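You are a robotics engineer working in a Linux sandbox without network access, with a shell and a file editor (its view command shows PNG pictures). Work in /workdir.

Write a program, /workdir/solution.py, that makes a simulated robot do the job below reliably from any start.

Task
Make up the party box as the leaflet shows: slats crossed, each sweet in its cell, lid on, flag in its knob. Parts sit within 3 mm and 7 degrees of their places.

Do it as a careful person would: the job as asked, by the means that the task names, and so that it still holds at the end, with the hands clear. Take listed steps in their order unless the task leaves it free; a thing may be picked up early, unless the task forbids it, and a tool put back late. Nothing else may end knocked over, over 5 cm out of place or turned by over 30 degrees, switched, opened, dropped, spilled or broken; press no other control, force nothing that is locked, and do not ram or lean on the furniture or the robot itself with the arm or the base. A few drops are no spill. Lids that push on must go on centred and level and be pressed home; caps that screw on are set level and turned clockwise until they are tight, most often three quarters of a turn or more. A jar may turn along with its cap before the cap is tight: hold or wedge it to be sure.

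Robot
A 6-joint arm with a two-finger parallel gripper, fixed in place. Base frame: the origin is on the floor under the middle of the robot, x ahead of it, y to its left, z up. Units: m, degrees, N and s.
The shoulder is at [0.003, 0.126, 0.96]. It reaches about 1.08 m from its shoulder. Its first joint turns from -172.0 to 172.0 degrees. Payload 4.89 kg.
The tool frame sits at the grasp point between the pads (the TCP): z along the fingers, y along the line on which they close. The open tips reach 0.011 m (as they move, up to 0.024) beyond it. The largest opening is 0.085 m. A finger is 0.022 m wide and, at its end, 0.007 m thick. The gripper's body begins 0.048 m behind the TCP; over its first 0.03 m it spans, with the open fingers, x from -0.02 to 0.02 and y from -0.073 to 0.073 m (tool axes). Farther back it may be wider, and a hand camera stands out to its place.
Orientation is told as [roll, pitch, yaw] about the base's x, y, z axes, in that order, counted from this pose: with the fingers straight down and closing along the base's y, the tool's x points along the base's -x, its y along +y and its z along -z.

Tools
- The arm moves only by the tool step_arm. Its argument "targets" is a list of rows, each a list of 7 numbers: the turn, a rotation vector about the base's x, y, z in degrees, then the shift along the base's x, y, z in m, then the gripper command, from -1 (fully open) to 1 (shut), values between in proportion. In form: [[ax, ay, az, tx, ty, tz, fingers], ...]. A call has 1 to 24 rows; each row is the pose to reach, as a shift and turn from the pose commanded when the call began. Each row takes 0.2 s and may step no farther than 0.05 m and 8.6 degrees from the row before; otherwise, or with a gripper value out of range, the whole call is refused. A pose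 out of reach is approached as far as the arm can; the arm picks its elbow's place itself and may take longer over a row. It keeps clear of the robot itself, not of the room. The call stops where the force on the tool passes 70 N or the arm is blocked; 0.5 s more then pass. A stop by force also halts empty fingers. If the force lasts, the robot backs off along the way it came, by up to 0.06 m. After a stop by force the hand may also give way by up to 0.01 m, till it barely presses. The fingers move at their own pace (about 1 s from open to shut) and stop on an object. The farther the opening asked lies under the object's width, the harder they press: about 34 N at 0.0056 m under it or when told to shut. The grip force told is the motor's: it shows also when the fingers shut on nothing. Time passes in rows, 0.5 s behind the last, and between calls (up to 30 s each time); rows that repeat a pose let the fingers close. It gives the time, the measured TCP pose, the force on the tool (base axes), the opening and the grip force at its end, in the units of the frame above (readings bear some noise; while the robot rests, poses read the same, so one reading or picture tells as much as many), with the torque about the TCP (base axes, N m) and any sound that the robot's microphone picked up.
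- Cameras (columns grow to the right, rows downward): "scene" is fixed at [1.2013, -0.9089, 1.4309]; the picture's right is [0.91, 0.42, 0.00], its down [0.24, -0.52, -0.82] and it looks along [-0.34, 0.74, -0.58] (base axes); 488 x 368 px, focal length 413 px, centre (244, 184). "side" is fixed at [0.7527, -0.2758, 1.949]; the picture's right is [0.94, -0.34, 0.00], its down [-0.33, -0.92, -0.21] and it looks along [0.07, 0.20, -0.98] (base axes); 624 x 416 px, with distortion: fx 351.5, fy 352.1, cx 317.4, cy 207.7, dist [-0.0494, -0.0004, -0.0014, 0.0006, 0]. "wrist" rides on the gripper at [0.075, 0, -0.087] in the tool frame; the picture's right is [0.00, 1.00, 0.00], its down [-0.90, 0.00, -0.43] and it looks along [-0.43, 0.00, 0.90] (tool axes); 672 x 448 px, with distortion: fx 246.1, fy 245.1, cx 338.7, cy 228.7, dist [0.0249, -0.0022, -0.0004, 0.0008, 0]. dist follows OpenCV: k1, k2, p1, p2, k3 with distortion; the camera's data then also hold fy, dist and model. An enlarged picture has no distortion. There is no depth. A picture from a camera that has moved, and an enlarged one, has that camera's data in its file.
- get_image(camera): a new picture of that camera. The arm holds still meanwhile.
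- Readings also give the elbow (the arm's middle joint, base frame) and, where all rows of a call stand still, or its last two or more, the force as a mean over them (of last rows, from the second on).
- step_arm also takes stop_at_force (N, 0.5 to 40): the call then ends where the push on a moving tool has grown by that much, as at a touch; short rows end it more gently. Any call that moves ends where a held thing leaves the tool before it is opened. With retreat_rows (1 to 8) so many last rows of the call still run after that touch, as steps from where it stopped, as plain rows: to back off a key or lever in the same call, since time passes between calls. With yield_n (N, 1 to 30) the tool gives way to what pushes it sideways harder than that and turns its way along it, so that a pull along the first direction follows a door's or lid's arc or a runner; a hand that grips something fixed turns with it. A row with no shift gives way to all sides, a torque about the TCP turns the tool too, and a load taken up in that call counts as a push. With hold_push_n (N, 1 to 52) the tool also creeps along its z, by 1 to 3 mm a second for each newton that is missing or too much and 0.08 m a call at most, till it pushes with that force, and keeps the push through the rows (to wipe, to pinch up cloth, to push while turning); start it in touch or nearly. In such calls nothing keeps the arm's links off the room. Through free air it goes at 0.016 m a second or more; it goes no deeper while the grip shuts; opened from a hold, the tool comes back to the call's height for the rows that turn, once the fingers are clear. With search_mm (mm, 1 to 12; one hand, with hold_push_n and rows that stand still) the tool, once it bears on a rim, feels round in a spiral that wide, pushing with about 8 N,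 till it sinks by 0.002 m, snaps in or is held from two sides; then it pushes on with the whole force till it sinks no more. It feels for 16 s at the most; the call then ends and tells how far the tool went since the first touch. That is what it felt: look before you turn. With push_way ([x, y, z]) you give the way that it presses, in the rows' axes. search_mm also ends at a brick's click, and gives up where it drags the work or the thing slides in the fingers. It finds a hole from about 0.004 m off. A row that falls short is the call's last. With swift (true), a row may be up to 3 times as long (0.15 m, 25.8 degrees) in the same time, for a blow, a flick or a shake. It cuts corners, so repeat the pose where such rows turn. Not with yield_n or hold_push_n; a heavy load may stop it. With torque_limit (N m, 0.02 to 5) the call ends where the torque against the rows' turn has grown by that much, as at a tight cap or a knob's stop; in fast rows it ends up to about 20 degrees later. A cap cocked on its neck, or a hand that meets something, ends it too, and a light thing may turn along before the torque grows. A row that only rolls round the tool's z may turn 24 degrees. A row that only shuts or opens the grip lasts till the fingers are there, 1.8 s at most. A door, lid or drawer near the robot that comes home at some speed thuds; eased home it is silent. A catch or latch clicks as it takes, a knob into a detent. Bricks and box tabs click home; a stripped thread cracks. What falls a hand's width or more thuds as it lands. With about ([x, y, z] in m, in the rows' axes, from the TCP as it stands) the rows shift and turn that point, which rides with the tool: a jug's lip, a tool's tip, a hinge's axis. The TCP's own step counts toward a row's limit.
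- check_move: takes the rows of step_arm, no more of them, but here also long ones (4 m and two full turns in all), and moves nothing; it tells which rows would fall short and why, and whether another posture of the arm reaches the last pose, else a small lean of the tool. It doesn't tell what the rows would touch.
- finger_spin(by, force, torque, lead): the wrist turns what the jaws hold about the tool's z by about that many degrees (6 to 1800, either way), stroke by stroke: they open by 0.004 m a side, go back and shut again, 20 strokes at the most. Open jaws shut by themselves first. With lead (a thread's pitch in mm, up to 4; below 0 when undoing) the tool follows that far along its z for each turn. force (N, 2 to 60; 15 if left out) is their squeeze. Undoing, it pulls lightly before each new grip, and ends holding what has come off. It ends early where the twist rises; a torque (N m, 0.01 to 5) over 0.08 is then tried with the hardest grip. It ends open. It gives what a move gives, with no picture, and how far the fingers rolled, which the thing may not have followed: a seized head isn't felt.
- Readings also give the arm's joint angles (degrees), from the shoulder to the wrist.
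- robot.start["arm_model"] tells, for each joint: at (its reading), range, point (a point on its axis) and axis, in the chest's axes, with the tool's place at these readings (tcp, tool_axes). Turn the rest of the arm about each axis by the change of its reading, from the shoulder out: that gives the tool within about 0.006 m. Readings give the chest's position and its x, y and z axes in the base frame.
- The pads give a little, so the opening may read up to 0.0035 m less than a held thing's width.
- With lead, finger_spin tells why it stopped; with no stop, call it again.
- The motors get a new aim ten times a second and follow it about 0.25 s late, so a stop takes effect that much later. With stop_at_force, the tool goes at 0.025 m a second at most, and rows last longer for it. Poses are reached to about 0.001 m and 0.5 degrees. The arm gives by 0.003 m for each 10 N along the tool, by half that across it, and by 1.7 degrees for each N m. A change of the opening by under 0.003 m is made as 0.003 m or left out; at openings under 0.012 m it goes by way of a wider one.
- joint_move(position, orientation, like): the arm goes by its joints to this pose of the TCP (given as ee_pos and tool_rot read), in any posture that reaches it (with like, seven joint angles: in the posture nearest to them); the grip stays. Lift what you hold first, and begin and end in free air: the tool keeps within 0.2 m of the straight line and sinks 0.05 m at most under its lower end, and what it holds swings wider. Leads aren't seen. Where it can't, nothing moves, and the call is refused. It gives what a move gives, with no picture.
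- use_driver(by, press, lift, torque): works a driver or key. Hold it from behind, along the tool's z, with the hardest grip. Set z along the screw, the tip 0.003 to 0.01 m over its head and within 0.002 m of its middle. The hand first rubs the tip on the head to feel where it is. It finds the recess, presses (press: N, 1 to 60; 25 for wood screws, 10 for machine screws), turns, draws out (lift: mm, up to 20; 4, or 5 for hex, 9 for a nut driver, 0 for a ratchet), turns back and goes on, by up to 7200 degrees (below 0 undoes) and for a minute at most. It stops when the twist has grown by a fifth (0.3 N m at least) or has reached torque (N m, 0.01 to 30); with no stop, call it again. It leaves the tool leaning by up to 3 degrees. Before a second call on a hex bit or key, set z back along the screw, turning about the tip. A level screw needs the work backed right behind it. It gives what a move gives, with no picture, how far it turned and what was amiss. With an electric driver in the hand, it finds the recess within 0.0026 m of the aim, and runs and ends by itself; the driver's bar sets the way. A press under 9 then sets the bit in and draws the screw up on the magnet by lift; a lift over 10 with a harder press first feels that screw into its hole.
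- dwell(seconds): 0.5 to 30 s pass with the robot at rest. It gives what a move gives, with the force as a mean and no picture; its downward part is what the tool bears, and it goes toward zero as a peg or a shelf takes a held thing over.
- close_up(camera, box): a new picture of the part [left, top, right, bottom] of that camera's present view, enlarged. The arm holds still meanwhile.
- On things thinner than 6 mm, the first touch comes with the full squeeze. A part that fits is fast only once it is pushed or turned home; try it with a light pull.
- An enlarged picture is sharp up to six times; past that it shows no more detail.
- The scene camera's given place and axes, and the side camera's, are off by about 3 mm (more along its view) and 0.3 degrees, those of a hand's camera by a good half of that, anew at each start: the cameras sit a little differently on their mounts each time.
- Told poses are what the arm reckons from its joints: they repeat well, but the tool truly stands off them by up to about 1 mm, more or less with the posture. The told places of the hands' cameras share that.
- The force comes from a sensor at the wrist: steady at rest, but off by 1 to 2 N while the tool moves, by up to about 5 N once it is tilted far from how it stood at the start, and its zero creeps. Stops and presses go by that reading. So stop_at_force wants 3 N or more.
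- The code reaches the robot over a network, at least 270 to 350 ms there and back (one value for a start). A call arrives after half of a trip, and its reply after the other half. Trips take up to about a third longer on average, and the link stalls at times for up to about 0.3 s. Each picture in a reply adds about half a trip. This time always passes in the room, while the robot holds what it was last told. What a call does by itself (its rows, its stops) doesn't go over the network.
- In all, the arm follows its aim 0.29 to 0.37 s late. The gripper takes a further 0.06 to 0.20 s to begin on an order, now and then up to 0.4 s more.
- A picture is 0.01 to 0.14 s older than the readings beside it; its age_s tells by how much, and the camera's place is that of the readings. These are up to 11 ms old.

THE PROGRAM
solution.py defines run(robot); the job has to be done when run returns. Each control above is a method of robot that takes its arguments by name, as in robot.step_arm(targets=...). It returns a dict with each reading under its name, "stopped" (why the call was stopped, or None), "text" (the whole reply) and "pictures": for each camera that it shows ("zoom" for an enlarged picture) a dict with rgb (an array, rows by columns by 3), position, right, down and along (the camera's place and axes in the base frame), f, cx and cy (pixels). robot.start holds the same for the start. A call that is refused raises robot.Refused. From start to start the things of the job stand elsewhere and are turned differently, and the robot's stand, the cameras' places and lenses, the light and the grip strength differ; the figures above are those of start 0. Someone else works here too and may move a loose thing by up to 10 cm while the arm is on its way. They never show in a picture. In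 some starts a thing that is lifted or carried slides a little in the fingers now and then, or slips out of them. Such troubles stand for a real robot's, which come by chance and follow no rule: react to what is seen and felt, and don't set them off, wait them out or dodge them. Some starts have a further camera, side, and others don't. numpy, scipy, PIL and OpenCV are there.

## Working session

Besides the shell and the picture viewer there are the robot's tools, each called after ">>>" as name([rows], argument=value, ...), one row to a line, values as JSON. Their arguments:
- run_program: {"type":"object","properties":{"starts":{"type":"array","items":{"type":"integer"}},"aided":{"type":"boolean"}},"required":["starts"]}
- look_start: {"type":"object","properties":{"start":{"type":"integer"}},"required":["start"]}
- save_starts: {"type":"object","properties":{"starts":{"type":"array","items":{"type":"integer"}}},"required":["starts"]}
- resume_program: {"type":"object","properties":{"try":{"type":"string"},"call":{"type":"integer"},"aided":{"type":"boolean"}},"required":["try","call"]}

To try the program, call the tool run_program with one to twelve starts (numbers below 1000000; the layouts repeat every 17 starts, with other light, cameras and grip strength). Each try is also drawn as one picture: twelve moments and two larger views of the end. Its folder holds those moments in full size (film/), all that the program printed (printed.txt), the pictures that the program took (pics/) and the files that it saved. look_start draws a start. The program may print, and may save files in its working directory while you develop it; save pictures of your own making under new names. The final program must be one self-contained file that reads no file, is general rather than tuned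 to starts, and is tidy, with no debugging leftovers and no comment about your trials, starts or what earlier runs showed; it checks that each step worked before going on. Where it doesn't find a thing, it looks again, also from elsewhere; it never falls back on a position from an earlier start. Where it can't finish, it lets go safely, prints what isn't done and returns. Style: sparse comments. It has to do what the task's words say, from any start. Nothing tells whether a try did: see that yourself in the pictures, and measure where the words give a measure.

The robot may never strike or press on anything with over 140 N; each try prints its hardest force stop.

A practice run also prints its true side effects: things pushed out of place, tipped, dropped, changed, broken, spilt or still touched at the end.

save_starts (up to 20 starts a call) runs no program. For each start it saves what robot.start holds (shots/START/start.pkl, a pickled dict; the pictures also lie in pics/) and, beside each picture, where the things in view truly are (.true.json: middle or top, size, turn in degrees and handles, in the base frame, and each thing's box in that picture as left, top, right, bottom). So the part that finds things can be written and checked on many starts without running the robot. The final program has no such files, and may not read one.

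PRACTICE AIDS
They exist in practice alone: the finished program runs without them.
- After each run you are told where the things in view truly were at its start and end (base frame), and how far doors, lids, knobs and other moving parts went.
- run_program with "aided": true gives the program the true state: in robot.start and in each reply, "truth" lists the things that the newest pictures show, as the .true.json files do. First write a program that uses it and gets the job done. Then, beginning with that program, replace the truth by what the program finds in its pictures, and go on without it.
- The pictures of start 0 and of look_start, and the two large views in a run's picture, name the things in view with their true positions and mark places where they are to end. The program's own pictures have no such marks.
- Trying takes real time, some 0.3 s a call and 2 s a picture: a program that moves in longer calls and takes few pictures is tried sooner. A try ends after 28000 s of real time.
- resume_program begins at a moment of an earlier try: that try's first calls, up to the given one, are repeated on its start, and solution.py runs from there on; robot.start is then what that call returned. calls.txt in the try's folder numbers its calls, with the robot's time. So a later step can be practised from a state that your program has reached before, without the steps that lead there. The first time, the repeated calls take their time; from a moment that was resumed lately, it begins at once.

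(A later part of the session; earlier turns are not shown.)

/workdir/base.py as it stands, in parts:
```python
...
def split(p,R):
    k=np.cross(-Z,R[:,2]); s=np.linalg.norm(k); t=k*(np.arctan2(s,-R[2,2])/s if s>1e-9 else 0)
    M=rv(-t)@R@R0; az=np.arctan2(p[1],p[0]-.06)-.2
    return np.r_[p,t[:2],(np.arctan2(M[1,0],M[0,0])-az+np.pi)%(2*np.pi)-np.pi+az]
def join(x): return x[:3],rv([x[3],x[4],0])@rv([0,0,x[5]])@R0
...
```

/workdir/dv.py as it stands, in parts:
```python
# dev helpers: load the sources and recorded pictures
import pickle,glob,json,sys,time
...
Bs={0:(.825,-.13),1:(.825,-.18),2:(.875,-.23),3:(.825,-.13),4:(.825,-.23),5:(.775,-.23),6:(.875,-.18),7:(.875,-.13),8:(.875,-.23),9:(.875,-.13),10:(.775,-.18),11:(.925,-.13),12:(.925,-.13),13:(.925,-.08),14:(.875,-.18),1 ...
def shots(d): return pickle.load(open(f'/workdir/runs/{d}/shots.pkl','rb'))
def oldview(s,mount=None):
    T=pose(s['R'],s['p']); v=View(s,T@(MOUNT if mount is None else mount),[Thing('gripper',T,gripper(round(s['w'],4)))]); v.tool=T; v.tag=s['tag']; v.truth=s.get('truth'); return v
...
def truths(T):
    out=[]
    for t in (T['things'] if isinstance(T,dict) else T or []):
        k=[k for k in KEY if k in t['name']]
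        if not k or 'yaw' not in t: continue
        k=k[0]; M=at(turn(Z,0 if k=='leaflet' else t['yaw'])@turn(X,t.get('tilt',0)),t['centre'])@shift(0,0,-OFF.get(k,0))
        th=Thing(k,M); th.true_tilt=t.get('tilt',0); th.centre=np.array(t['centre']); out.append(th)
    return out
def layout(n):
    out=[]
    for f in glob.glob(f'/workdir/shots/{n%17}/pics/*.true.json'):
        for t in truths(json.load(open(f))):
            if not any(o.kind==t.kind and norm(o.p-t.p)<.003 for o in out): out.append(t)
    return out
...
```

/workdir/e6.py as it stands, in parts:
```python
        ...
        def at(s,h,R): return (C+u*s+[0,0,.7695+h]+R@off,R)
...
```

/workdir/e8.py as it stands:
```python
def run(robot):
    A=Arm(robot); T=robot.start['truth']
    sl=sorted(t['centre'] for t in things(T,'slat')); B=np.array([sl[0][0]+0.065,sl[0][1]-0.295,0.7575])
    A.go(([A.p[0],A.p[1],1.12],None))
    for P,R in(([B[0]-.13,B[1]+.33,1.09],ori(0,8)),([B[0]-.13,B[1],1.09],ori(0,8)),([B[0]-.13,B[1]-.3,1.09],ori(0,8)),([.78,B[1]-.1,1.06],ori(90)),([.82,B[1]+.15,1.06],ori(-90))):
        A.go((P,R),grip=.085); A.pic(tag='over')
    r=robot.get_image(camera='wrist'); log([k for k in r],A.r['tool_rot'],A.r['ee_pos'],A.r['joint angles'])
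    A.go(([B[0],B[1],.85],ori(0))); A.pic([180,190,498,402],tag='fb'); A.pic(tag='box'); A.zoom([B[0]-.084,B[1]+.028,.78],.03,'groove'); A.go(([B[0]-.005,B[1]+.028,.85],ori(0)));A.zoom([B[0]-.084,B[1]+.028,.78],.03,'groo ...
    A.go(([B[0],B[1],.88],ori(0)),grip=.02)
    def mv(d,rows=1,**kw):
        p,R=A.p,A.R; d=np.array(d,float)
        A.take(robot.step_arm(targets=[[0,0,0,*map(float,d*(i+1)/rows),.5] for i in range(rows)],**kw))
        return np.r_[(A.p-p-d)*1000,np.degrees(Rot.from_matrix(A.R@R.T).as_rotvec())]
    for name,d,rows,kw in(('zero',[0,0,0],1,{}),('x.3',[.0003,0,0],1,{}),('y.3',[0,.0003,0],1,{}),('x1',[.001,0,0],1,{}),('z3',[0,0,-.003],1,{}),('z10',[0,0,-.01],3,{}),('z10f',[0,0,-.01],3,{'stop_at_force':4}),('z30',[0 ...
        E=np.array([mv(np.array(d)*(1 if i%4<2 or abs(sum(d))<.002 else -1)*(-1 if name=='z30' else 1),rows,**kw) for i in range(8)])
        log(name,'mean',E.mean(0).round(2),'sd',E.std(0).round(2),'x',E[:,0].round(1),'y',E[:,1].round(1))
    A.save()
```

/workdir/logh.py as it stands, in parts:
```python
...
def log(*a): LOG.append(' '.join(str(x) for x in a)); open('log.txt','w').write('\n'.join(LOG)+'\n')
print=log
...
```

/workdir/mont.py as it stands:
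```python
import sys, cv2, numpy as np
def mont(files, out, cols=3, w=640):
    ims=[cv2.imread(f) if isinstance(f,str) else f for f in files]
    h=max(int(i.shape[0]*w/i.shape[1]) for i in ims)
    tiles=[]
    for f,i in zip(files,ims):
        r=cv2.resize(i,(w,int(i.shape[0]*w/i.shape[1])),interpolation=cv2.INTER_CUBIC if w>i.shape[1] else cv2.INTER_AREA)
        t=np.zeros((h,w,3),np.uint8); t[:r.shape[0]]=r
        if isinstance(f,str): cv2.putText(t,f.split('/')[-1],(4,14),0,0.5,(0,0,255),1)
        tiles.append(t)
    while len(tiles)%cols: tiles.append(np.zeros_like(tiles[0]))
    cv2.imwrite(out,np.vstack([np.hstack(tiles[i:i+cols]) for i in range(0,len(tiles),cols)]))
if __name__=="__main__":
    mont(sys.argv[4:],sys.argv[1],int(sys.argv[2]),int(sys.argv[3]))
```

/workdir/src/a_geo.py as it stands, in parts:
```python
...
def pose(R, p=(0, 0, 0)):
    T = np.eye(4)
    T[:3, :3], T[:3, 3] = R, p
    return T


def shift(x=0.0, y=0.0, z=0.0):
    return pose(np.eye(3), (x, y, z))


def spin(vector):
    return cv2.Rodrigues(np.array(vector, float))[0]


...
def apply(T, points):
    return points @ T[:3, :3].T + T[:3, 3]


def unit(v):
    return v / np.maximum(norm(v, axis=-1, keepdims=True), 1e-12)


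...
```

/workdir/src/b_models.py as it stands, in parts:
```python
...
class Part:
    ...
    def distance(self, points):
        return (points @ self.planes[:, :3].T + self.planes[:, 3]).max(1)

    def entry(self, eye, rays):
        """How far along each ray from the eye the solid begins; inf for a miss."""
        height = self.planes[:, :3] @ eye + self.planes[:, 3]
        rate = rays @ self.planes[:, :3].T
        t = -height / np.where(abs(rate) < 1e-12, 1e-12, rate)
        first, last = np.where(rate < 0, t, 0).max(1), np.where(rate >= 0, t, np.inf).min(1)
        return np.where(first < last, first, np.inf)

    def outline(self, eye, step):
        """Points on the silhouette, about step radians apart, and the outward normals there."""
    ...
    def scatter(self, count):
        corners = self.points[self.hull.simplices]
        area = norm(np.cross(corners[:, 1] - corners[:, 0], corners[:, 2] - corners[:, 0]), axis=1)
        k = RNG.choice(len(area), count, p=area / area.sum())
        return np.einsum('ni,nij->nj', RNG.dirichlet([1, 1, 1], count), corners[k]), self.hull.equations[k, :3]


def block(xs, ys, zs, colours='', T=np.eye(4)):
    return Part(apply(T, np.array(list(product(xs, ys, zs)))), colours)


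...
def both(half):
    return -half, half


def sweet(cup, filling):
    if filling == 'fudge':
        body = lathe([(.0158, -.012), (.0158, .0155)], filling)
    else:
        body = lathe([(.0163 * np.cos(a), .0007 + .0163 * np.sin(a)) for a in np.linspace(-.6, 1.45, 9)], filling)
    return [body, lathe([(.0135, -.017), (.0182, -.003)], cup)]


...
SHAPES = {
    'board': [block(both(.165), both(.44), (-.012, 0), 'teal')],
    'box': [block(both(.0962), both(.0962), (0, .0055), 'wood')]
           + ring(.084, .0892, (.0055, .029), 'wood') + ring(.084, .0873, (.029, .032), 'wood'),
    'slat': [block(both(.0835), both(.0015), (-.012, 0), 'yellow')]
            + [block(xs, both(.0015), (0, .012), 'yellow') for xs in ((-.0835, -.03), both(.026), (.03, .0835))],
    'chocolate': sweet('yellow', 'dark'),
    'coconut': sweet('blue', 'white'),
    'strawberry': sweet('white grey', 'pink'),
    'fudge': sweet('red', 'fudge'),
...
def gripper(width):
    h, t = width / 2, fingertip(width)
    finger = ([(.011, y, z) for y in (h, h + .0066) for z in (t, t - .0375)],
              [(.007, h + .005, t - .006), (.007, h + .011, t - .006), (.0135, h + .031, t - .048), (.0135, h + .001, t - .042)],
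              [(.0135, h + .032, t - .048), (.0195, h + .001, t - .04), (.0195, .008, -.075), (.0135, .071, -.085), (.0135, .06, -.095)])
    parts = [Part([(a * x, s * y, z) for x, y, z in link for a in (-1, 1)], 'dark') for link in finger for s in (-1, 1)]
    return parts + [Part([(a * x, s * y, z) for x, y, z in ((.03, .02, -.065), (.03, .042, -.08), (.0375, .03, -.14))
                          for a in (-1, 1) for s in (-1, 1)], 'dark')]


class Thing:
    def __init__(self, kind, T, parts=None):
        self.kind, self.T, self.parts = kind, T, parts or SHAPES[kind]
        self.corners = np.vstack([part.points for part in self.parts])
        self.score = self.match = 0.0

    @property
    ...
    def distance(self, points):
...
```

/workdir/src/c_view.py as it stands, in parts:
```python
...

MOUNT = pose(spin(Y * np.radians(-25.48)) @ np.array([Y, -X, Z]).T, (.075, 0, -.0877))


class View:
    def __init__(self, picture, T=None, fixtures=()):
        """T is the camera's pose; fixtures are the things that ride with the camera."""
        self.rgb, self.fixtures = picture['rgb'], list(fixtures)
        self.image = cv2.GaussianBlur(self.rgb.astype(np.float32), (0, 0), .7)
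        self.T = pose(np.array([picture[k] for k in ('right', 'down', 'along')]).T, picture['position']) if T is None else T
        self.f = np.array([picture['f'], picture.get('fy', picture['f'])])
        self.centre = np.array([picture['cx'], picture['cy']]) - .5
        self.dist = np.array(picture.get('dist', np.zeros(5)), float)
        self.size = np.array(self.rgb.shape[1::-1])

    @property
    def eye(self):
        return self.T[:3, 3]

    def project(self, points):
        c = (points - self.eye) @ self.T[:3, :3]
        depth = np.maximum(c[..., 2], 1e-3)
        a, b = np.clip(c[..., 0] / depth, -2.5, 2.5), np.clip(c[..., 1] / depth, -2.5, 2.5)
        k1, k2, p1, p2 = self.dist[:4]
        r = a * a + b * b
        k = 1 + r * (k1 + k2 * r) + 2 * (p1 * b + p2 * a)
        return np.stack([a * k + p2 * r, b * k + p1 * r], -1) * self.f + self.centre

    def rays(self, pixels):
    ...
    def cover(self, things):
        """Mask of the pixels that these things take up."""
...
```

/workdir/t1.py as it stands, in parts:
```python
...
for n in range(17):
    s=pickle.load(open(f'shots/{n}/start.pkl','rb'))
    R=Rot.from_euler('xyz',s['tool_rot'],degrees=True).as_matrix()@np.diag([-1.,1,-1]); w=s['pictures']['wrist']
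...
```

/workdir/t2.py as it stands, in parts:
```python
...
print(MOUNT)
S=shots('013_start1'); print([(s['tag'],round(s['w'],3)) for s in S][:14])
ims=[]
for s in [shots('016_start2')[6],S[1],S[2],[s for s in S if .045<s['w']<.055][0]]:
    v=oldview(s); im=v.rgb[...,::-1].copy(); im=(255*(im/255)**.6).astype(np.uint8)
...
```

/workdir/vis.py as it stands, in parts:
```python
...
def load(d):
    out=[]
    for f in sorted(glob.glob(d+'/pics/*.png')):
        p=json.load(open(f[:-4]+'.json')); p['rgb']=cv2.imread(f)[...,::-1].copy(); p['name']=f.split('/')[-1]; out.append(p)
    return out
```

View /workdir/v/a.png

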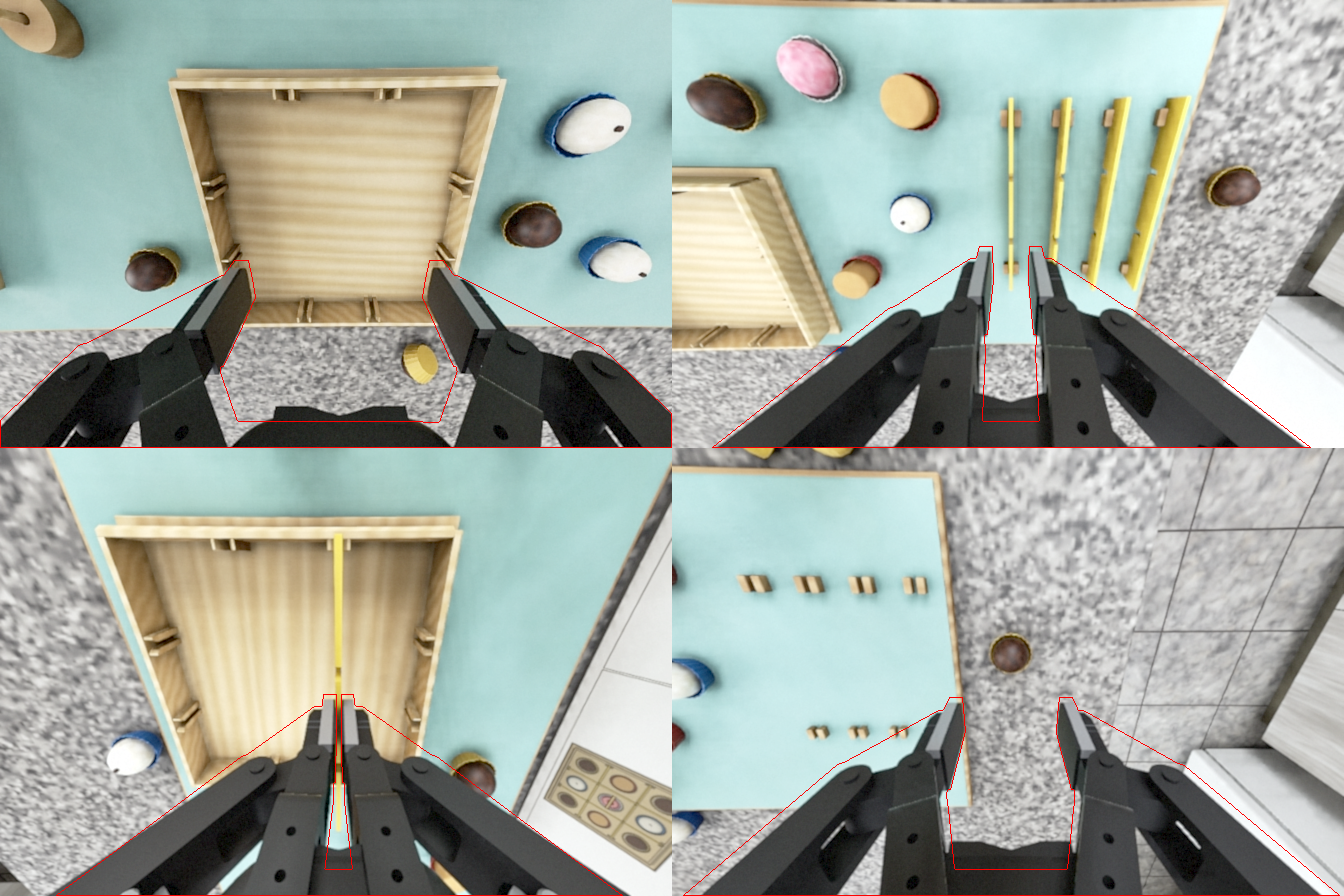

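```bash
cd /workdir; sed -i "s/((.03, .02, -.065), (.03, .042, -.08), (.0375, .03, -.14))/((.032, .02, -.0625), (.03, .042, -.08), (.0375, .03, -.14))/" src/b_models.py
cat > t3.py <<'E'
from dv import *
import collections
data=collections.defaultdict(list)
def label(v,things,key):
    H,W=v.rgb.shape[:2]; lab=np.zeros((H,W),np.int32); dep=np.full((H,W),np.inf); names=['none']
    for t in things+v.fixtures:
        m=cv2.dilate(v.cover([t]),np.ones((3,3))); ys,xs=np.nonzero(m)
        if not len(ys): continue
        rays=v.rays(np.c_[xs,ys])@t.T[:3,:3]; eye=apply(inv(t.T),v.eye)
        for i,p in enumerate(t.parts):
            d=p.entry(eye,rays); k=d<dep[ys,xs]-1e-9; name=t.kind+':'+' '.join(p.colours)
            if t.kind in('chocolate','coconut','strawberry','fudge') and getattr(t,'true_tilt',0)>3 or t.kind=='slat' and 5<t.true_tilt<175: name='skip'
            if name not in names: names.append(name)
            lab[ys[k],xs[k]]=names.index(name); dep[ys[k],xs[k]]=d[k]
    img=cv2.GaussianBlur(v.rgb.astype(np.float32),(0,0),.7)
    for i,n in enumerate(names):
        m=cv2.erode((lab==i).astype(np.uint8),np.ones((5,5))if 'slat' not in n and 'flag' not in n else np.ones((3,3)))
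        px=img[m>0]
        if len(px)>3 and n not in('none','skip'): data[n].append((key,px[RNG.choice(len(px),min(len(px),300))]))
def extra(n):
    b=Bs[n%17]; return [Thing('board',shift(b[0]-.04,b[1],.752)),Thing('table',shift(b[0]-.02,b[1],.74),[block(both(.38),both(.57),(-.02,0),'grey')]),Thing('shirt',shift(b[0]-.315,b[1]+.376,.74),[block(both(.13),both(.14),(0,.11),'x')]),Thing('stand',shift(b[0]-.115,b[1]-.163,.752))]
for d in ['011_start3','013_start0','013_start1','013_start5','013_start10','013_start20','013_start37','016_start2','009_start3']:
    n=int(d.split('start')[1]); b=Bs[n%17]
    for s in shots(d)[::2]:
        if 'dist' not in s or s['rgb'].shape[0]!=448 or not s.get('truth'): continue
        v=oldview(s); T=truths(s['truth']); L=layout(n)
        for k in('leaflet',):
            if not any(t.kind==k for t in T): T+=[t for t in L if t.kind==k]
        if not any(t.kind=='box' for t in T): T.append(Thing('box',shift(*b,.752)))
        label(v,T+extra(n),d)
for n in range(17):
    s=pickle.load(open(f'shots/{n}/start.pkl','rb')); v=View(s['pictures']['wrist']); T=pose(Rotation.from_euler('xyz',s['tool_rot'],degrees=True).as_matrix(),s['ee_pos'])@DOWN
    v=View(s['pictures']['wrist'],T@MOUNT,[Thing('gripper',T,gripper(.085))]); L=[t for t in layout(n) if t.kind!='box']
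    label(v,L+[Thing('box',shift(*Bs[n],.752))]+extra(n),f's{n}')
pickle.dump(dict(data),open('v/colours.pkl','wb'))
E
time python3 t3.py; cat > t4.py <<'E'
import pickle,numpy as np,cv2
np.set_printoptions(precision=2,suppress=True,linewidth=200)
D=pickle.load(open('v/colours.pkl','rb'))
def feat(px):
    l=np.log(px+12); return np.c_[l[:,0]-l[:,1],l[:,2]-l[:,1],l.mean(1)]
im=np.full((900,900,3),255,np.uint8)
for n in sorted(D):
    px=np.vstack([p for k,p in D[n]]); f=feat(px); q=np.percentile(f,[10,50,90],axis=0)
    print(f'{n:36s}',len(px),'u',q[:,0],'v',q[:,1],'L',q[:,2])
    if n.startswith(('shirt','leaflet','gripper')): continue
    for i in np.random.choice(len(px),2500):
        cv2.circle(im,(int(380+f[i,0]*300),int(300-f[i,1]*300)),1,tuple(float(x) for x in px[i,::-1]*.92),-1)
for t in np.arange(-2,2,.5): cv2.line(im,(int(380+t*300),0),(int(380+t*300),900),(200,200,200)); cv2.line(im,(0,int(300-t*300)),(900,int(300-t*300)),(200,200,200))
cv2.imwrite('v/a.png',im)
for n in('table:grey','board:teal'):
    keys=sorted({k for k,p in D[n]}); m=np.array([np.median(feat(np.vstack([p for k,p in D[n] if k==kk])),0) for kk in keys]); print(n,m.min(0),m.max(0),m.std(0))
E
python3 t4.py
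```

```text
board:teal                           48766 u [-0.35 -0.29 -0.2 ] v [-0.08 -0.03 -0.  ] L [4.92 5.19 5.37]
box:wood                             47056 u [0.04 0.16 0.27] v [-0.55 -0.4  -0.11] L [4.14 4.81 5.29]
chocolate:dark                       45111 u [0.08 0.29 0.42] v [-0.32 -0.16 -0.04] L [3.02 3.71 4.52]
chocolate:yellow                     19790 u [0.01 0.15 0.36] v [-1.01 -0.75 -0.36] L [3.13 3.88 4.43]
coconut:blue                         11658 u [-0.91 -0.64 -0.09] v [0.07 0.46 0.6 ] L [3.4  3.89 4.55]
coconut:white                        33333 u [-0.04 -0.    0.02] v [-0.1  -0.05 -0.  ] L [5.07 5.45 5.58]
flag:red                             11848 u [0.05 1.29 1.6 ] v [-0.39 -0.21 -0.08] L [3.67 4.13 5.15]
flag:wood                            11051 u [-0.3   0.21  1.18] v [-0.53 -0.27 -0.04] L [4.06 4.72 5.23]
fudge:fudge                          34278 u [0.15 0.22 0.39] v [-0.68 -0.56 -0.38] L [4.16 5.01 5.22]
fudge:red                            6964 u [0.66 0.91 1.11] v [-0.36 -0.17 -0.09] L [3.17 3.59 4.08]
gripper:dark                         48900 u [-0.09 -0.02  0.04] v [-0.13 -0.04  0.02] L [2.77 3.41 4.77]
leaflet:                             223 u [-0.    0.01  0.02] v [-0.06 -0.04 -0.02] L [3.9  4.65 5.37]
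leaflet:white                        9900 u [-0.03  0.    0.1 ] v [-0.27 -0.03 -0.  ] L [4.6  5.31 5.52]
lid:                                 17049 u [-0.    0.05  0.1 ] v [-0.21 -0.12 -0.02] L [4.72 5.01 5.44]
lid:red blue green orange            16392 u [-0.91  0.13  1.33] v [-0.8  -0.43  0.45] L [3.7  4.21 4.73]
lid:wood                             9505 u [0.06 0.12 0.2 ] v [-0.49 -0.35 -0.21] L [4.57 5.13 5.37]
lid:wood red blue green orange       23506 u [-0.05  0.09  0.17] v [-0.52 -0.35 -0.07] L [4.29 4.85 5.39]
shirt:x                              22618 u [-0.27  0.01  0.19] v [-0.76 -0.04 -0.  ] L [4.17 5.11 5.43]
slat:yellow                          43738 u [0.04 0.18 0.37] v [-1.5  -1.03 -0.31] L [3.77 4.55 5.2 ]
stand:wood fudge                     17457 u [0.16 0.22 0.27] v [-0.59 -0.4  -0.34] L [3.98 4.83 5.1 ]
strawberry:pink                      23423 u [0.14 0.31 0.52] v [0.05 0.11 0.17] L [4.85 5.26 5.48]
strawberry:white grey                7133 u [-0.23 -0.11  0.22] v [-0.12 -0.04  0.03] L [4.19 4.71 5.11]
table:grey                           48900 u [-0.02  0.01  0.03] v [-0.08 -0.03 -0.  ] L [4.66 5.02 5.29]
table:grey [-0.02 -0.1   4.86] [ 0.03 -0.    5.23] [0.01 0.02 0.1 ]
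board:teal [-0.34 -0.16  5.  ] [ 0.02 -0.    5.38] [0.07 0.03 0.09]
real	1m5.465s
user	2m1.340s
sys	0m1.812s
```

View /workdir/v/a.png

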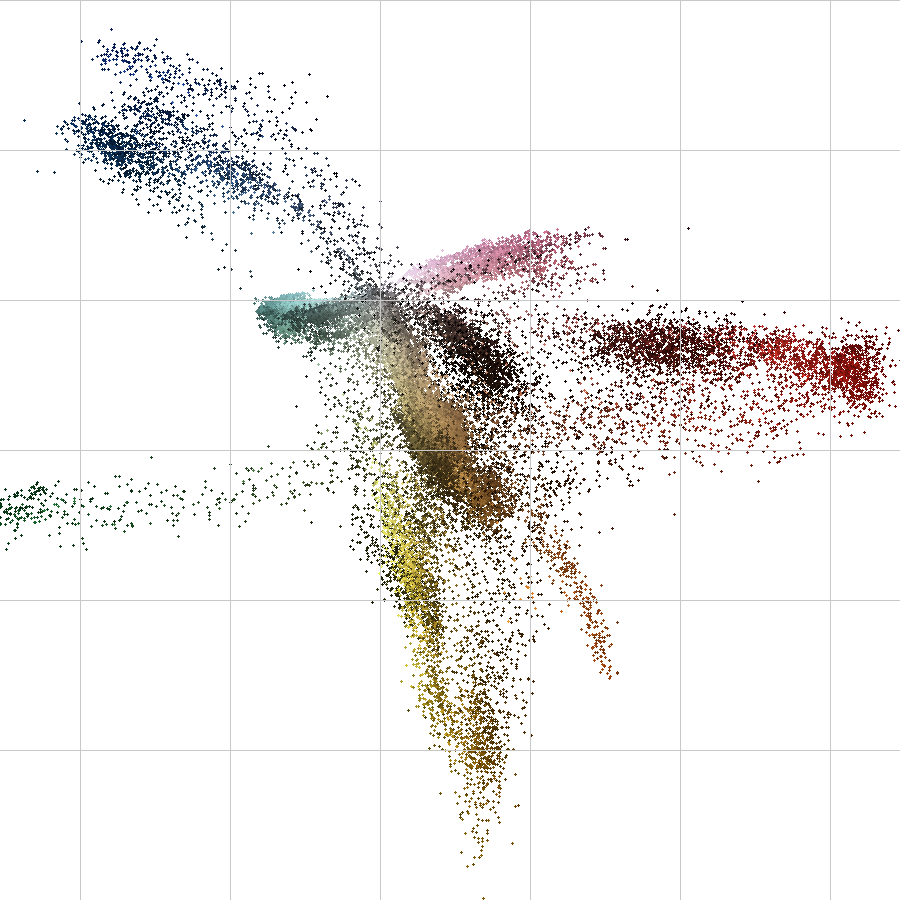

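```bash
cd /workdir; cat > t5.py <<'E'
import pickle,numpy as np
D=pickle.load(open('v/colours.pkl','rb'))
def feat(px):
    l=np.log(px+12); return np.c_[l[:,0]-l[:,1],l[:,2]-l[:,1],l.mean(1)]
def show(n,cond=lambda f:f[:,0]>-9,name=''):
    px=np.vstack([p for k,p in D[n]]); f=feat(px); m=cond(f); px,f=px[m],f[m]; out=[]
    for a,b in((1,6),(25,40),(60,75),(94,99.5)):
        lo,hi=np.percentile(f[:,2],[a,b]); k=(f[:,2]>=lo)&(f[:,2]<=hi); out.append((tuple(int(x) for x in np.median(px[k],0)),tuple(float(x) for x in (np.subtract(*np.percentile(f[k,:2],[84,16],axis=0))/2).round(2))))
    print(n,name,*out)
show('board:teal',lambda f:f[:,0]<-.08); show('box:wood',lambda f:(f[:,1]<-.15)&(f[:,1]>-.8)); show('chocolate:dark',lambda f:f[:,0]>.05); show('chocolate:yellow',lambda f:f[:,1]<-.5)
show('coconut:blue',lambda f:f[:,1]>.25); show('coconut:white'); show('flag:red',lambda f:f[:,0]>.7); show('fudge:red',lambda f:f[:,0]>.6); show('fudge:fudge'); show('lid:wood'); show('slat:yellow',lambda f:f[:,1]<-.6); show('stand:wood fudge')
show('strawberry:pink'); show('strawberry:white grey'); show('table:grey'); show('shirt:x',lambda f:f[:,1]<-.5)
n='lid:red blue green orange'; show(n,lambda f:(f[:,0]<-.5)&(f[:,1]<-.3),'green'); show(n,lambda f:(f[:,0]>.55)&(f[:,1]<-.8),'orange'); show(n,lambda f:(f[:,1]>.4),'blue'); show(n,lambda f:(f[:,0]>.9)&(f[:,1]>-.5),'red')
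E
python3 t5.py | tr -d ' '
```

```text
board:teal((83,124,116),(0.03,0.03))((125,175,166),(0.03,0.03))((151,201,194),(0.04,0.02))((188,241,238),(0.03,0.01))
box:wood((48,33,13),(0.07,0.12))((114,92,53),(0.05,0.07))((167,142,93),(0.03,0.05))((239,220,170),(0.02,0.04))
chocolate:dark((8,3,1),(0.1,0.08))((29,16,9),(0.08,0.08))((50,35,29),(0.07,0.06))((87,70,63),(0.06,0.04))
chocolate:yellow((30,16,2),(0.15,0.13))((50,43,10),(0.1,0.18))((74,62,19),(0.06,0.19))((134,111,51),(0.05,0.12))
coconut:blue((2,12,33),(0.23,0.11))((7,30,60),(0.12,0.1))((17,48,86),(0.22,0.07))((53,88,134),(0.12,0.06))
coconut:white((98,92,79),(0.06,0.09))((206,207,194),(0.02,0.03))((239,240,229),(0.02,0.03))((254,254,254),(0.0,0.0))
flag:red((96,9,6),(0.04,0.04))((122,16,10),(0.11,0.06))((148,28,20),(0.14,0.05))((211,53,42),(0.22,0.05))
fudge:red((26,2,0),(0.18,0.09))((49,11,7),(0.15,0.07))((72,21,15),(0.15,0.07))((131,44,34),(0.12,0.13))
fudge:fudge((60,35,12),(0.09,0.08))((157,114,56),(0.05,0.07))((211,170,94),(0.03,0.04))((251,210,128),(0.06,0.21))
lid:wood((67,51,28),(0.03,0.07))((164,137,86),(0.04,0.07))((214,194,140),(0.02,0.06))((245,227,180),(0.02,0.04))
slat:yellow((49,30,2),(0.06,0.18))((111,79,10),(0.07,0.22))((175,147,43),(0.05,0.23))((244,229,100),(0.03,0.1))
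stand:woodfudge((49,37,13),(0.05,0.07))((133,102,64),(0.03,0.05))((171,134,86),(0.03,0.04))((212,177,124),(0.03,0.05))
strawberry:pink((112,60,67),(0.13,0.07))((200,132,152),(0.09,0.05))((232,174,194),(0.06,0.04))((254,231,251),(0.06,0.04))
strawberry:whitegrey((47,31,25),(0.2,0.32))((74,88,83),(0.13,0.03))((109,123,117),(0.08,0.04))((189,190,184),(0.06,0.05))
table:grey((73,72,68),(0.02,0.04))((125,124,119),(0.02,0.03))((157,156,150),(0.02,0.03))((213,213,205),(0.01,0.03))
shirt:x((49,30,4),(0.07,0.33))((138,109,38),(0.06,0.25))((209,183,75),(0.03,0.16))((253,236,111),(0.02,0.11))
lid:redbluegreenorangegreen((6,44,16),(0.16,0.04))((10,61,24),(0.21,0.05))((18,69,29),(0.27,0.05))((36,98,41),(0.25,0.03))
lid:redbluegreenorangeorange((116,50,8),(0.04,0.09))((130,60,14),(0.07,0.15))((145,69,19),(0.06,0.1))((189,90,30),(0.05,0.09))
lid:redbluegreenorangeblue((4,25,73),(0.15,0.05))((7,32,89),(0.18,0.07))((16,38,86),(0.23,0.12))((33,71,155),(0.22,0.13))
lid:redbluegreenorangered((81,7,4),(0.16,0.09))((116,17,10),(0.21,0.09))((161,25,17),(0.18,0.08))((161,43,26),(0.22,0.09))
```

```bash
cd /workdir; python3 - <<'E'
s=open('src/c_view.py').read()
s=s.replace('''MOUNT = pose(''','''SHADES = [
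    ('grey', (8, 8, 8), (73, 72, 68), (205, 205, 199)),
    ('white', (110, 108, 98), (206, 207, 196), (254, 254, 254)),
    ('teal', (35, 55, 50), (83, 124, 116), (125, 175, 166), (188, 241, 238)),
    ('wood', (48, 33, 13), (114, 92, 53), (167, 142, 93), (214, 194, 140), (250, 235, 190)),
    ('wood', (133, 102, 64), (212, 177, 124)),
    ('fudge', (80, 48, 16), (157, 114, 56), (211, 170, 94), (251, 210, 128)),
    ('dark', (8, 3, 1), (29, 16, 9), (50, 35, 29), (87, 70, 63)),
    ('yellow', (49, 30, 2), (111, 79, 10), (175, 147, 43), (244, 229, 100), (254, 250, 140)),
    ('yellow', (30, 24, 4), (74, 62, 19), (160, 140, 55)),
    ('yellow', (100, 75, 2), (200, 170, 20)),
    ('blue', (2, 12, 33), (7, 32, 75), (40, 80, 145), (80, 130, 200)),
    ('blue', (20, 30, 55), (60, 85, 125)),
    ('red', (26, 2, 0), (72, 21, 15), (150, 55, 45)),
    ('red', (81, 7, 4), (148, 28, 20), (211, 53, 42)),
    ('pink', (112, 60, 67), (200, 132, 152), (232, 174, 194), (254, 225, 245)),
    ('green', (6, 44, 16), (36, 98, 41), (60, 150, 70)),
    ('orange', (116, 50, 8), (189, 90, 30), (240, 130, 45)),
]
MOUNT = pose(''')
s=s.replace('''class View:''','''def tone(rgb):
    r, g, b = np.log(np.array(rgb, np.float32) + 12).T
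    return np.stack([r - g, b - g, (r + g + b) / 3], -1)


@lru_cache(maxsize=None)
def palette():
    """For every colour name, its probability over a 64 x 64 x 64 grid of RGB values."""
    grid = tone(255 * ((np.indices((64, 64, 64)).reshape(3, -1).T + .5) / 64) ** 2)
    odds = {}
    for name, *shades in SHADES:
        for a, b in zip(tone(shades[:-1]), tone(shades[1:])):
            nearest = a + np.clip((grid[:, 2:] - a[2]) / (b[2] - a[2]), 0, 1) * (b - a)
            spread = .04 + .08 * norm(nearest[:, :2], axis=1)
            miss = (norm((grid - nearest)[:, :2], axis=1) / spread) ** 2 + ((grid - nearest)[:, 2] / .15) ** 2
            odds[name] = np.maximum(odds.get(name, 0), (1 + miss / 6) ** -4)
    total = sum(odds.values()) + .003
    return {name: (value / total).astype(np.float32) for name, value in odds.items()}


class View:''')
s=s.replace('''        self.size = np.array(self.rgb.shape[1::-1])
''','''        self.size = np.array(self.rgb.shape[1::-1])
        self.index = np.minimum(64 * np.sqrt(self.image / 255), 63).astype(np.int32) @ [4096, 64, 1]
        self.maps = {}
        self.open = 1 - self.cover(self.fixtures)
        self.open[[0, -1]] = self.open[:, [0, -1]] = 0

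    def map(self, colours):
        if colours not in self.maps:
            self.maps[colours] = sum(palette()[name] for name in colours)[self.index]
        return self.maps[colours]

    def cell(self, pixels):
        column, row = np.moveaxis(np.clip(pixels + .5, 0, self.size - 1).astype(int), -1, 0)
        return row, column
''')
s+='''
    def screened(self, points, things, own=None):
        """Which points lie behind these things, or before a part of the same colour as their own."""
        rays = points - self.eye
        hidden = np.zeros(len(points), bool)
        for thing in things:
            middle = apply(thing.T, thing.corners.mean(0)) - self.eye
            near = norm(np.cross(unit(rays), middle), axis=1) < thing.radius
            if near.any():
                eye, local = apply(inv(thing.T), self.eye), rays[near] @ thing.T[:3, :3]
                for part in thing.parts:
                    if part.colours and part is not own:
                        alike = own is not None and set(own.colours) & set(part.colours)
                        hidden[near] |= part.entry(eye, local) < (np.inf if alike else .999)
        return hidden

    def seek(self, pixels, normals, reach, inside):
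        """Along each normal, the strongest edge at which the map `inside` falls off: its place and strength."""
        steps = np.arange(-reach - 3, reach + 3.01, .5)
        line = (pixels[:, None] + steps[:, None] * normals[:, None]).astype(np.float32)
        colour, within = (cv2.remap(image, line[..., 0], line[..., 1], cv2.INTER_LINEAR, borderMode=cv2.BORDER_REPLICATE)
                          for image in (self.image, inside))
        slope = norm(colour[:, 2:] - colour[:, :-2], axis=2)
        peak = (slope[:, 3:-3] >= slope[:, 2:-4]) & (slope[:, 3:-3] >= slope[:, 4:-2])
        fall = np.maximum(within[:, :-8], within[:, 2:-6]) - within[:, 8:]
        strength = peak * np.clip(fall, 0, .6) / .6 * np.minimum(slope[:, 3:-3], 25) ** .5
        rows = np.arange(len(pixels))
        k = np.argmax(strength * np.exp(-.5 * (steps[4:-4] / reach) ** 2), 1)
        a, b, c = (slope[rows, k + i] for i in (2, 3, 4))
        offset = steps[k + 4] + .25 * np.clip((a - c) / np.minimum(a - 2 * b + c, -1e-6), -2, 2)
        return pixels + offset[:, None] * normals, strength[rows, k]


'''
open('src/c_view.py','w').write(s)
s=open('src/b_models.py').read()
s=s.replace("        self.score = self.match = 0.0\n","        self.radius = norm(self.corners - self.corners.mean(0), axis=1).max()\n        self.match = 0.0\n")
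s=s.replace("sweet('white grey', 'pink')","sweet('white', 'pink')")
s=s.replace("'board': [block(both(.165), both(.44), (-.012, 0), 'teal')],","'board': [block(both(.163), both(.438), (-.0001, 0), 'teal'), block(both(.165), both(.44), (-.012, 0))],")
open('src/b_models.py','w').write(s)
E
cat > src/d_fit.py <<'E'
# ---------------------------------------------------------------- finding and measuring things

def solve(residuals, count, scale, x=None):
    """Robust least squares over parameters that each have a unit prior about zero."""
    x = np.zeros(count) if x is None else x
    for _ in range(4):
        r = residuals(x)
        J = np.stack([(residuals(x + 1e-3 * e) - r) / 1e-3 for e in np.eye(count)], 1)
        weighted = J.T / (1 + (r / scale) ** 2)
        x = x - np.linalg.solve(weighted @ J + np.eye(count), weighted @ r + x)
    return x


def edges(view, thing, others, reach):
    """Matches the thing's visible outline to the picture."""
    eye, found = apply(inv(thing.T), view.eye), []
    for part in thing.parts:
        if not part.colours:
            continue
        local, outward = part.outline(eye, 3 / view.f[0])
        points = apply(thing.T, local)
        beside = points + outward @ thing.T[:3, :3].T * norm(local - eye, axis=1)[:, None] * 1.5 / view.f[0]
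        pixels = view.project(points)
        normals = unit(view.project(beside) - pixels)
        seen = view.open[view.cell(pixels + 2 * normals)] & view.open[view.cell(pixels - 2 * normals)] > 0
        seen[seen] = ~view.screened(beside[seen], [thing, *others], part)
        if seen.any():
            hits, strength = view.seek(pixels[seen], normals[seen], reach, view.map(part.colours))
            found.append(np.c_[local[seen], hits, normals[seen], strength > 1])
    return np.vstack(found) if found else np.zeros((0, 8))


def misfit(view, T, found):
    return ((view.project(apply(T, found[:, :3])) - found[:, 3:5]) * found[:, 5:7]).sum(1)


def fit(thing, views, others=(), slack=(.01, .01, .01, 15, 15, 15), axes=None, reaches=(6, 4, 2, 2)):
    """Refines the thing's pose from edges; slack is the doubt in m and degrees along and about the axes."""
    others = [o for o in others if o is not thing]
    frame = at(np.eye(4) if axes is None else axes, apply(thing.T, thing.corners.mean(0)))
    rest, slack = inv(frame) @ thing.T, np.append(slack[:3], np.radians(slack[3:]))

    def moved(x):
        return frame @ pose(spin(x[3:] * slack[3:]), x[:3] * slack[:3]) @ rest

    x = np.zeros(6)
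    for reach in reaches:
        found = [edges(view, thing, others, reach) for view in views]
        hits = [f[f[:, 7] > 0] for f in found]
        x = solve(lambda x: np.concatenate([misfit(v, moved(x), h) for v, h in zip(views, hits)]), 6, reach / 4, x)
        thing.T = moved(x)
    good = sum((abs(misfit(v, thing.T, h)) < 1.5).sum() for v, h in zip(views, hits))
    thing.match = np.sqrt(good / (sum(map(len, found)) + 5) * likeness(thing.kind, thing.T[None], views, [thing, *others])[0])
    return thing


@lru_cache(maxsize=None)
def skin(kind):
    """Surface points and normals of a shape, grouped by colour."""
    groups = {}
    for part in SHAPES[kind]:
        if part.colours:
            points, normals = part.scatter(int(60 + 1e5 * part.hull.area))
            bare = np.all([other.distance(points + 5e-4 * normals) > 0 for other in SHAPES[kind]], axis=0)
            groups.setdefault(part.colours, []).append(np.c_[points, normals][bare])
    return [(colours, RNG.permutation(np.vstack(rows))) for colours, rows in groups.items()]


def likeness(kind, poses, views, screens=None, count=150):
    """How well the pictures show the shape's colours at each of these poses, from 0 to 1."""
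    logs = []
    turned = poses[:, :3, :3].transpose(0, 2, 1)
    for colours, rows in skin(kind):
        points, normals = rows[:count, :3] @ turned + poses[:, None, :3, 3], rows[:count, 3:] @ turned
        total = np.full(len(poses), .02 * points.shape[1])
        shown = .35 * total
        for view in views:
            cell = view.cell(view.project(points))
            weight = np.maximum((normals * unit(view.eye - points)).sum(2), 0) * view.open[cell]
            if screens:
                weight[0] *= ~view.screened(points[0] + 5e-4 * normals[0], screens)
            shown += (weight * view.map(colours)[cell]).sum(1)
            total += weight.sum(1)
        logs.append(np.log(shown / total + .02))
    return np.exp(np.mean(logs, axis=0))


def jolt(poses, kind, size, floor):
    """Randomly disturbed copies of the poses, kept above the floor."""
    shape = Thing(kind, np.eye(4))
    middle, count = shape.corners.mean(0), len(poses)
    arms = np.array([np.delete(np.ptp(shape.corners, axis=0), k).max() / 2 for k in range(3)])
    doubt = size * RNG.normal(size=(count, 6)) * (RNG.random((count, 6)) < .6)
    out = poses.copy()
    out[:, :3, :3] = poses[:, :3, :3] @ Rotation.from_rotvec(doubt[:, 3:] / arms * 1.5).as_matrix()
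    out[:, :3, 3] += doubt[:, :3] + (poses - out)[:, :3, :3] @ middle
    lowest = (out[:, 2, :3] @ shape.corners.T).min(1) + out[:, 2, 3]
    out[:, 2, 3] += np.maximum(floor(out[:, :3, 3]) - .002 - lowest, 0)
    return out


def climb(kind, T, views, floor, sizes=(.012, .008, .005, .003, .002, .001)):
    for size in sizes:
        poses = np.concatenate([T[None], jolt(np.repeat(T[None], 150, 0), kind, size, floor)])
        T = poses[np.argmax(likeness(kind, poses, views, count=80))]
    return T


E
cat > t6.py <<'E'
from dv import *
S=shots('016_start2'); V=[oldview(s) for s in S[:5]]
cols={n:c[len(c)//2] for n,*c in SHADES[::-1]}; cols['white']=(255,255,255); cols['fudge']=(255,120,200); cols['dark']=(90,0,90);cols['yellow']=(255,255,0)
def cls(v): return np.clip(sum(v.map((n,))[...,None]*np.array(c[::-1]) for n,c in cols.items()),0,255).astype(np.uint8)
S2=shots('013_start1'); a=[s for s in S2 if s['tag']=='after']
mont([cls(V[1]),cls(V[4]),cls(oldview(a[-3])),cls(oldview(a[-1]))],'v/a.png',2,672)
L=layout(2); L=[t for t in L if t.kind!='box']+[Thing('box',shift(*Bs[2],.752)),Thing('board',shift(Bs[2][0]-.04,Bs[2][1],.752))]
for t in L:
    p=t.p.copy(); R=t.T.copy(); t0=time.time(); fit(t,V,L); print(t.kind,((t.p-p)*1000).round(1),np.degrees(cv2.Rodrigues((t.T@inv(R))[:3,:3])[0].T[0]).round(1),round(t.match,2),round(likeness(t.kind,t.T[None],V)[0],2),round(time.time()-t0,2))
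E
python3 t6.py
```

```text
slat [-1.2 -0.1  5.8] [ 1.5 -0.4  0.2] 0.77 0.8 0.15
slat [-0.9  0.3 -0.4] [-2.6  0.4  0.5] 0.71 0.71 0.14
slat [-2.   1.7 -0.5] [4.3 0.  0.2] 0.83 0.8 0.14
slat [-2.8 -0.5 -0.6] [-9.1  0.1  0.3] 0.8 0.76 0.12
chocolate [-0.3 -0.1  2.8] [-5.4 -3.4 -0.7] 0.44 0.3 0.11
chocolate [-1.8  0.2  2.4] [-4.3 13.  -8.1] 0.4 0.29 0.1
chocolate [-0.9 -0.3  1.5] [-0.5 -1.6 -4.8] 0.4 0.31 0.09
chocolate [0.4 1.7 2.7] [-1.4  4.6 -7.2] 0.55 0.42 0.08
coconut [-0.5  1.4  2.2] [ -3.3  -2.5 -10.4] 0.63 0.5 0.1
coconut [-1.   0.6  2.8] [-5.2  5.7 -5.7] 0.58 0.39 0.1
fudge [-1.1  0.7  3.9] [-1.7  1.4 -8.7] 0.43 0.34 0.1
fudge [-1.5  0.8  2.6] [-2.  -1.1  3.6] 0.51 0.38 0.09
strawberry [-0.5  0.   2.5] [9.5 2.3 5.3] 0.54 0.39 0.1
lid [ 0.1 -0.5  2.1] [ 0.3 -0.7 -0.2] 0.53 0.5 0.33
flag [-0.8  6.6  1.5] [ 7.9 -0.6  0.6] 0.59 0.63 0.14
leaflet [-2.6 -2.7  0.7] [0.1 1.1 0.1] 0.58 0.46 0.07
box [-0.5  0.   2.2] [ 1.6  1.4 -0.2] 0.88 0.84 0.31
board [ 0.5 -0.   3.6] [-0.   0.5  0.1] 0.85 0.66 0.11
```

View /workdir/v/a.png

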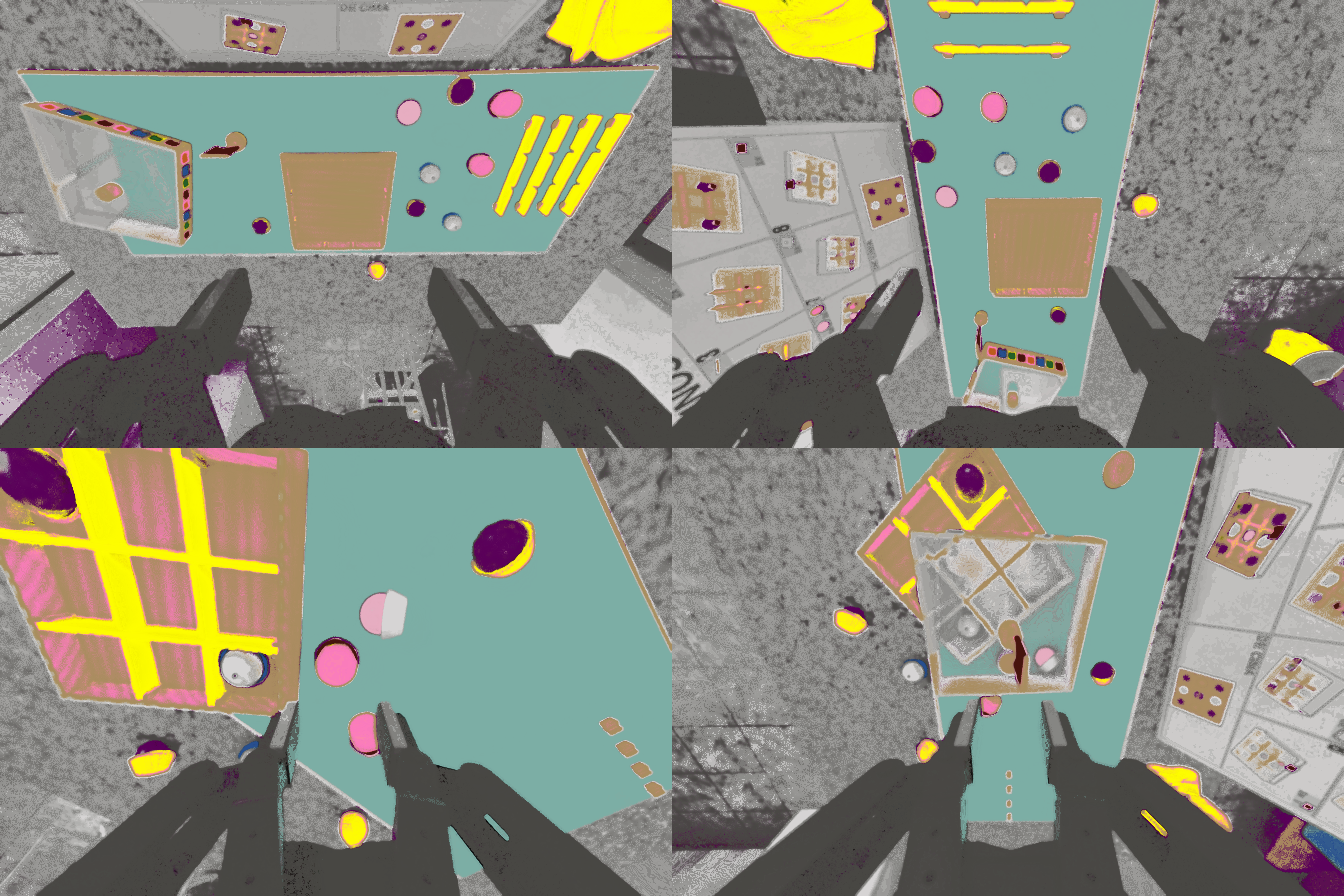

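```bash
cd /workdir; python3 - <<'E'
s=open('src/c_view.py').read()
s=s.replace("""    ('wood', (133, 102, 64), (212, 177, 124)),
""","""    ('wood', (100, 70, 30), (160, 124, 70), (220, 184, 122)),
    ('wood', (140, 128, 98), (235, 224, 190)),
""")
open('src/c_view.py','w').write(s)
E
cat >> src/d_fit.py <<'E'
def calibrated(view, tool):
    """The camera's true mount, from the edges of the open fingers' pads (bright side to dark side)."""
    rows = []
    for s in (-1, 1):
        for a, b, normal in (((.011, .0493, -.0228), (.011, .0493, -.0068), Y), ((.011, .04425, -.0228), (.011, .04425, .0032), -Y),
                             ((-.005, .04269, .0112), (.005, .04269, .0112), -Z), ((-.011, .04269, -.0148), (-.011, .04269, .0032), X)):
            rows += [np.r_[p, np.subtract(b, a), normal] * np.tile((1, s, 1), 3) for p in np.linspace(a, b, 14)]
    points, along, across = np.split(np.array(rows), 3, axis=1)
    view.T = tool @ MOUNT

    def error(x):
        return MOUNT @ pose(spin(.002 * x[3:]), .002 * x[:3]) @ inv(MOUNT)

    x = np.zeros(6)
    for reach in (15, 9, 5, 3):
        pixels, ahead, beside = (view.project(apply(tool @ error(x), points + 1e-4 * d)) for d in (0, along, across))
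        normals = unit(ahead - pixels)[:, ::-1] * (1, -1)
        normals *= np.sign(((beside - pixels) * normals).sum(1))[:, None]
        hits, strength = view.seek(pixels, normals, reach, view.image.mean(2) / 40)
        found = np.c_[points, hits, normals][strength > 1]
        x = solve(lambda x: misfit(view, tool @ error(x), found), 6, reach / 4, x)
    return inv(error(x)) @ MOUNT, np.sum(abs(misfit(view, tool @ error(x), found)) < 1.5) / len(points)


E
cat >> dv.py <<'E'
def mount_of(d):
    S=[s for s in shots(d) if s['tag']=='fb']
    if not S: return MOUNT,0
    v=oldview(S[0]); return calibrated(v,v.tool)
def delta(T,T0): return np.r_[(T[:3,3]-T0[:3,3])*1000,np.degrees(cv2.Rodrigues((T@inv(T0))[:3,:3])[0].T[0])].round(2)
E
cat > t7.py <<'E'
from dv import *
for d in('006_start0','007_start1','007_start5','007_start10','009_start3','016_start2'):
    M,q=mount_of(d); print(d,delta(M,MOUNT),round(q,2)); n=int(d.split('start')[1])
    V=[oldview(s,M) for s in shots(d) if s['tag']=='box']
    for vs in [V]+[[v] for v in V[:6] if 'dist' in shots(d)[0] and v.dist.any()]:
        if not vs: continue
        T0=shift(*Bs[n],.752); t=fit(Thing('box',T0),vs,slack=(.01,.01,.005,.0,.0,5)); print('    box',len(vs),delta(t.T,T0),round(t.match,2),vs[0].tool[:3,3].round(2))
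E
python3 t7.py
```

```text
006_start0 [ 0.78  0.03 -1.58 -0.05  0.02  0.04] 1.0
    box 9 [ 0.01 -0.38  0.23  0.    0.   -0.02] 0.82 [ 0.8  -0.13  0.91]
007_start1 [ 0.34  0.1   0.22 -0.05  0.01  0.03] 1.0
    box 15 [ 0.19 -0.17  0.02  0.    0.   -0.04] 0.9 [ 0.81 -0.18  0.91]
007_start5 [ 2.06  0.5  -2.14  0.06  0.02 -0.03] 1.0
    box 15 [ 0.84 -0.21  1.04  0.    0.    0.02] 0.86 [ 0.76 -0.23  0.91]
007_start10 [ 0.57 -0.59  1.92 -0.05  0.03  0.06] 1.0
    box 15 [ 0.31 -0.56  0.42  0.    0.   -0.03] 0.87 [ 0.76 -0.18  0.91]
009_start3 [-1.7  -0.8  -0.39  0.02  0.01 -0.  ] 1.0
016_start2 [-1.35 -0.37  4.07 -0.1   0.01  0.08] 1.0
    box 1 [ 0.43 -0.1   0.04  0.    0.    0.08] 0.91 [ 0.88 -0.23  0.85]
    box 1 [ 0.43 -0.1   0.04  0.    0.    0.08] 0.91 [ 0.88 -0.23  0.85]
```

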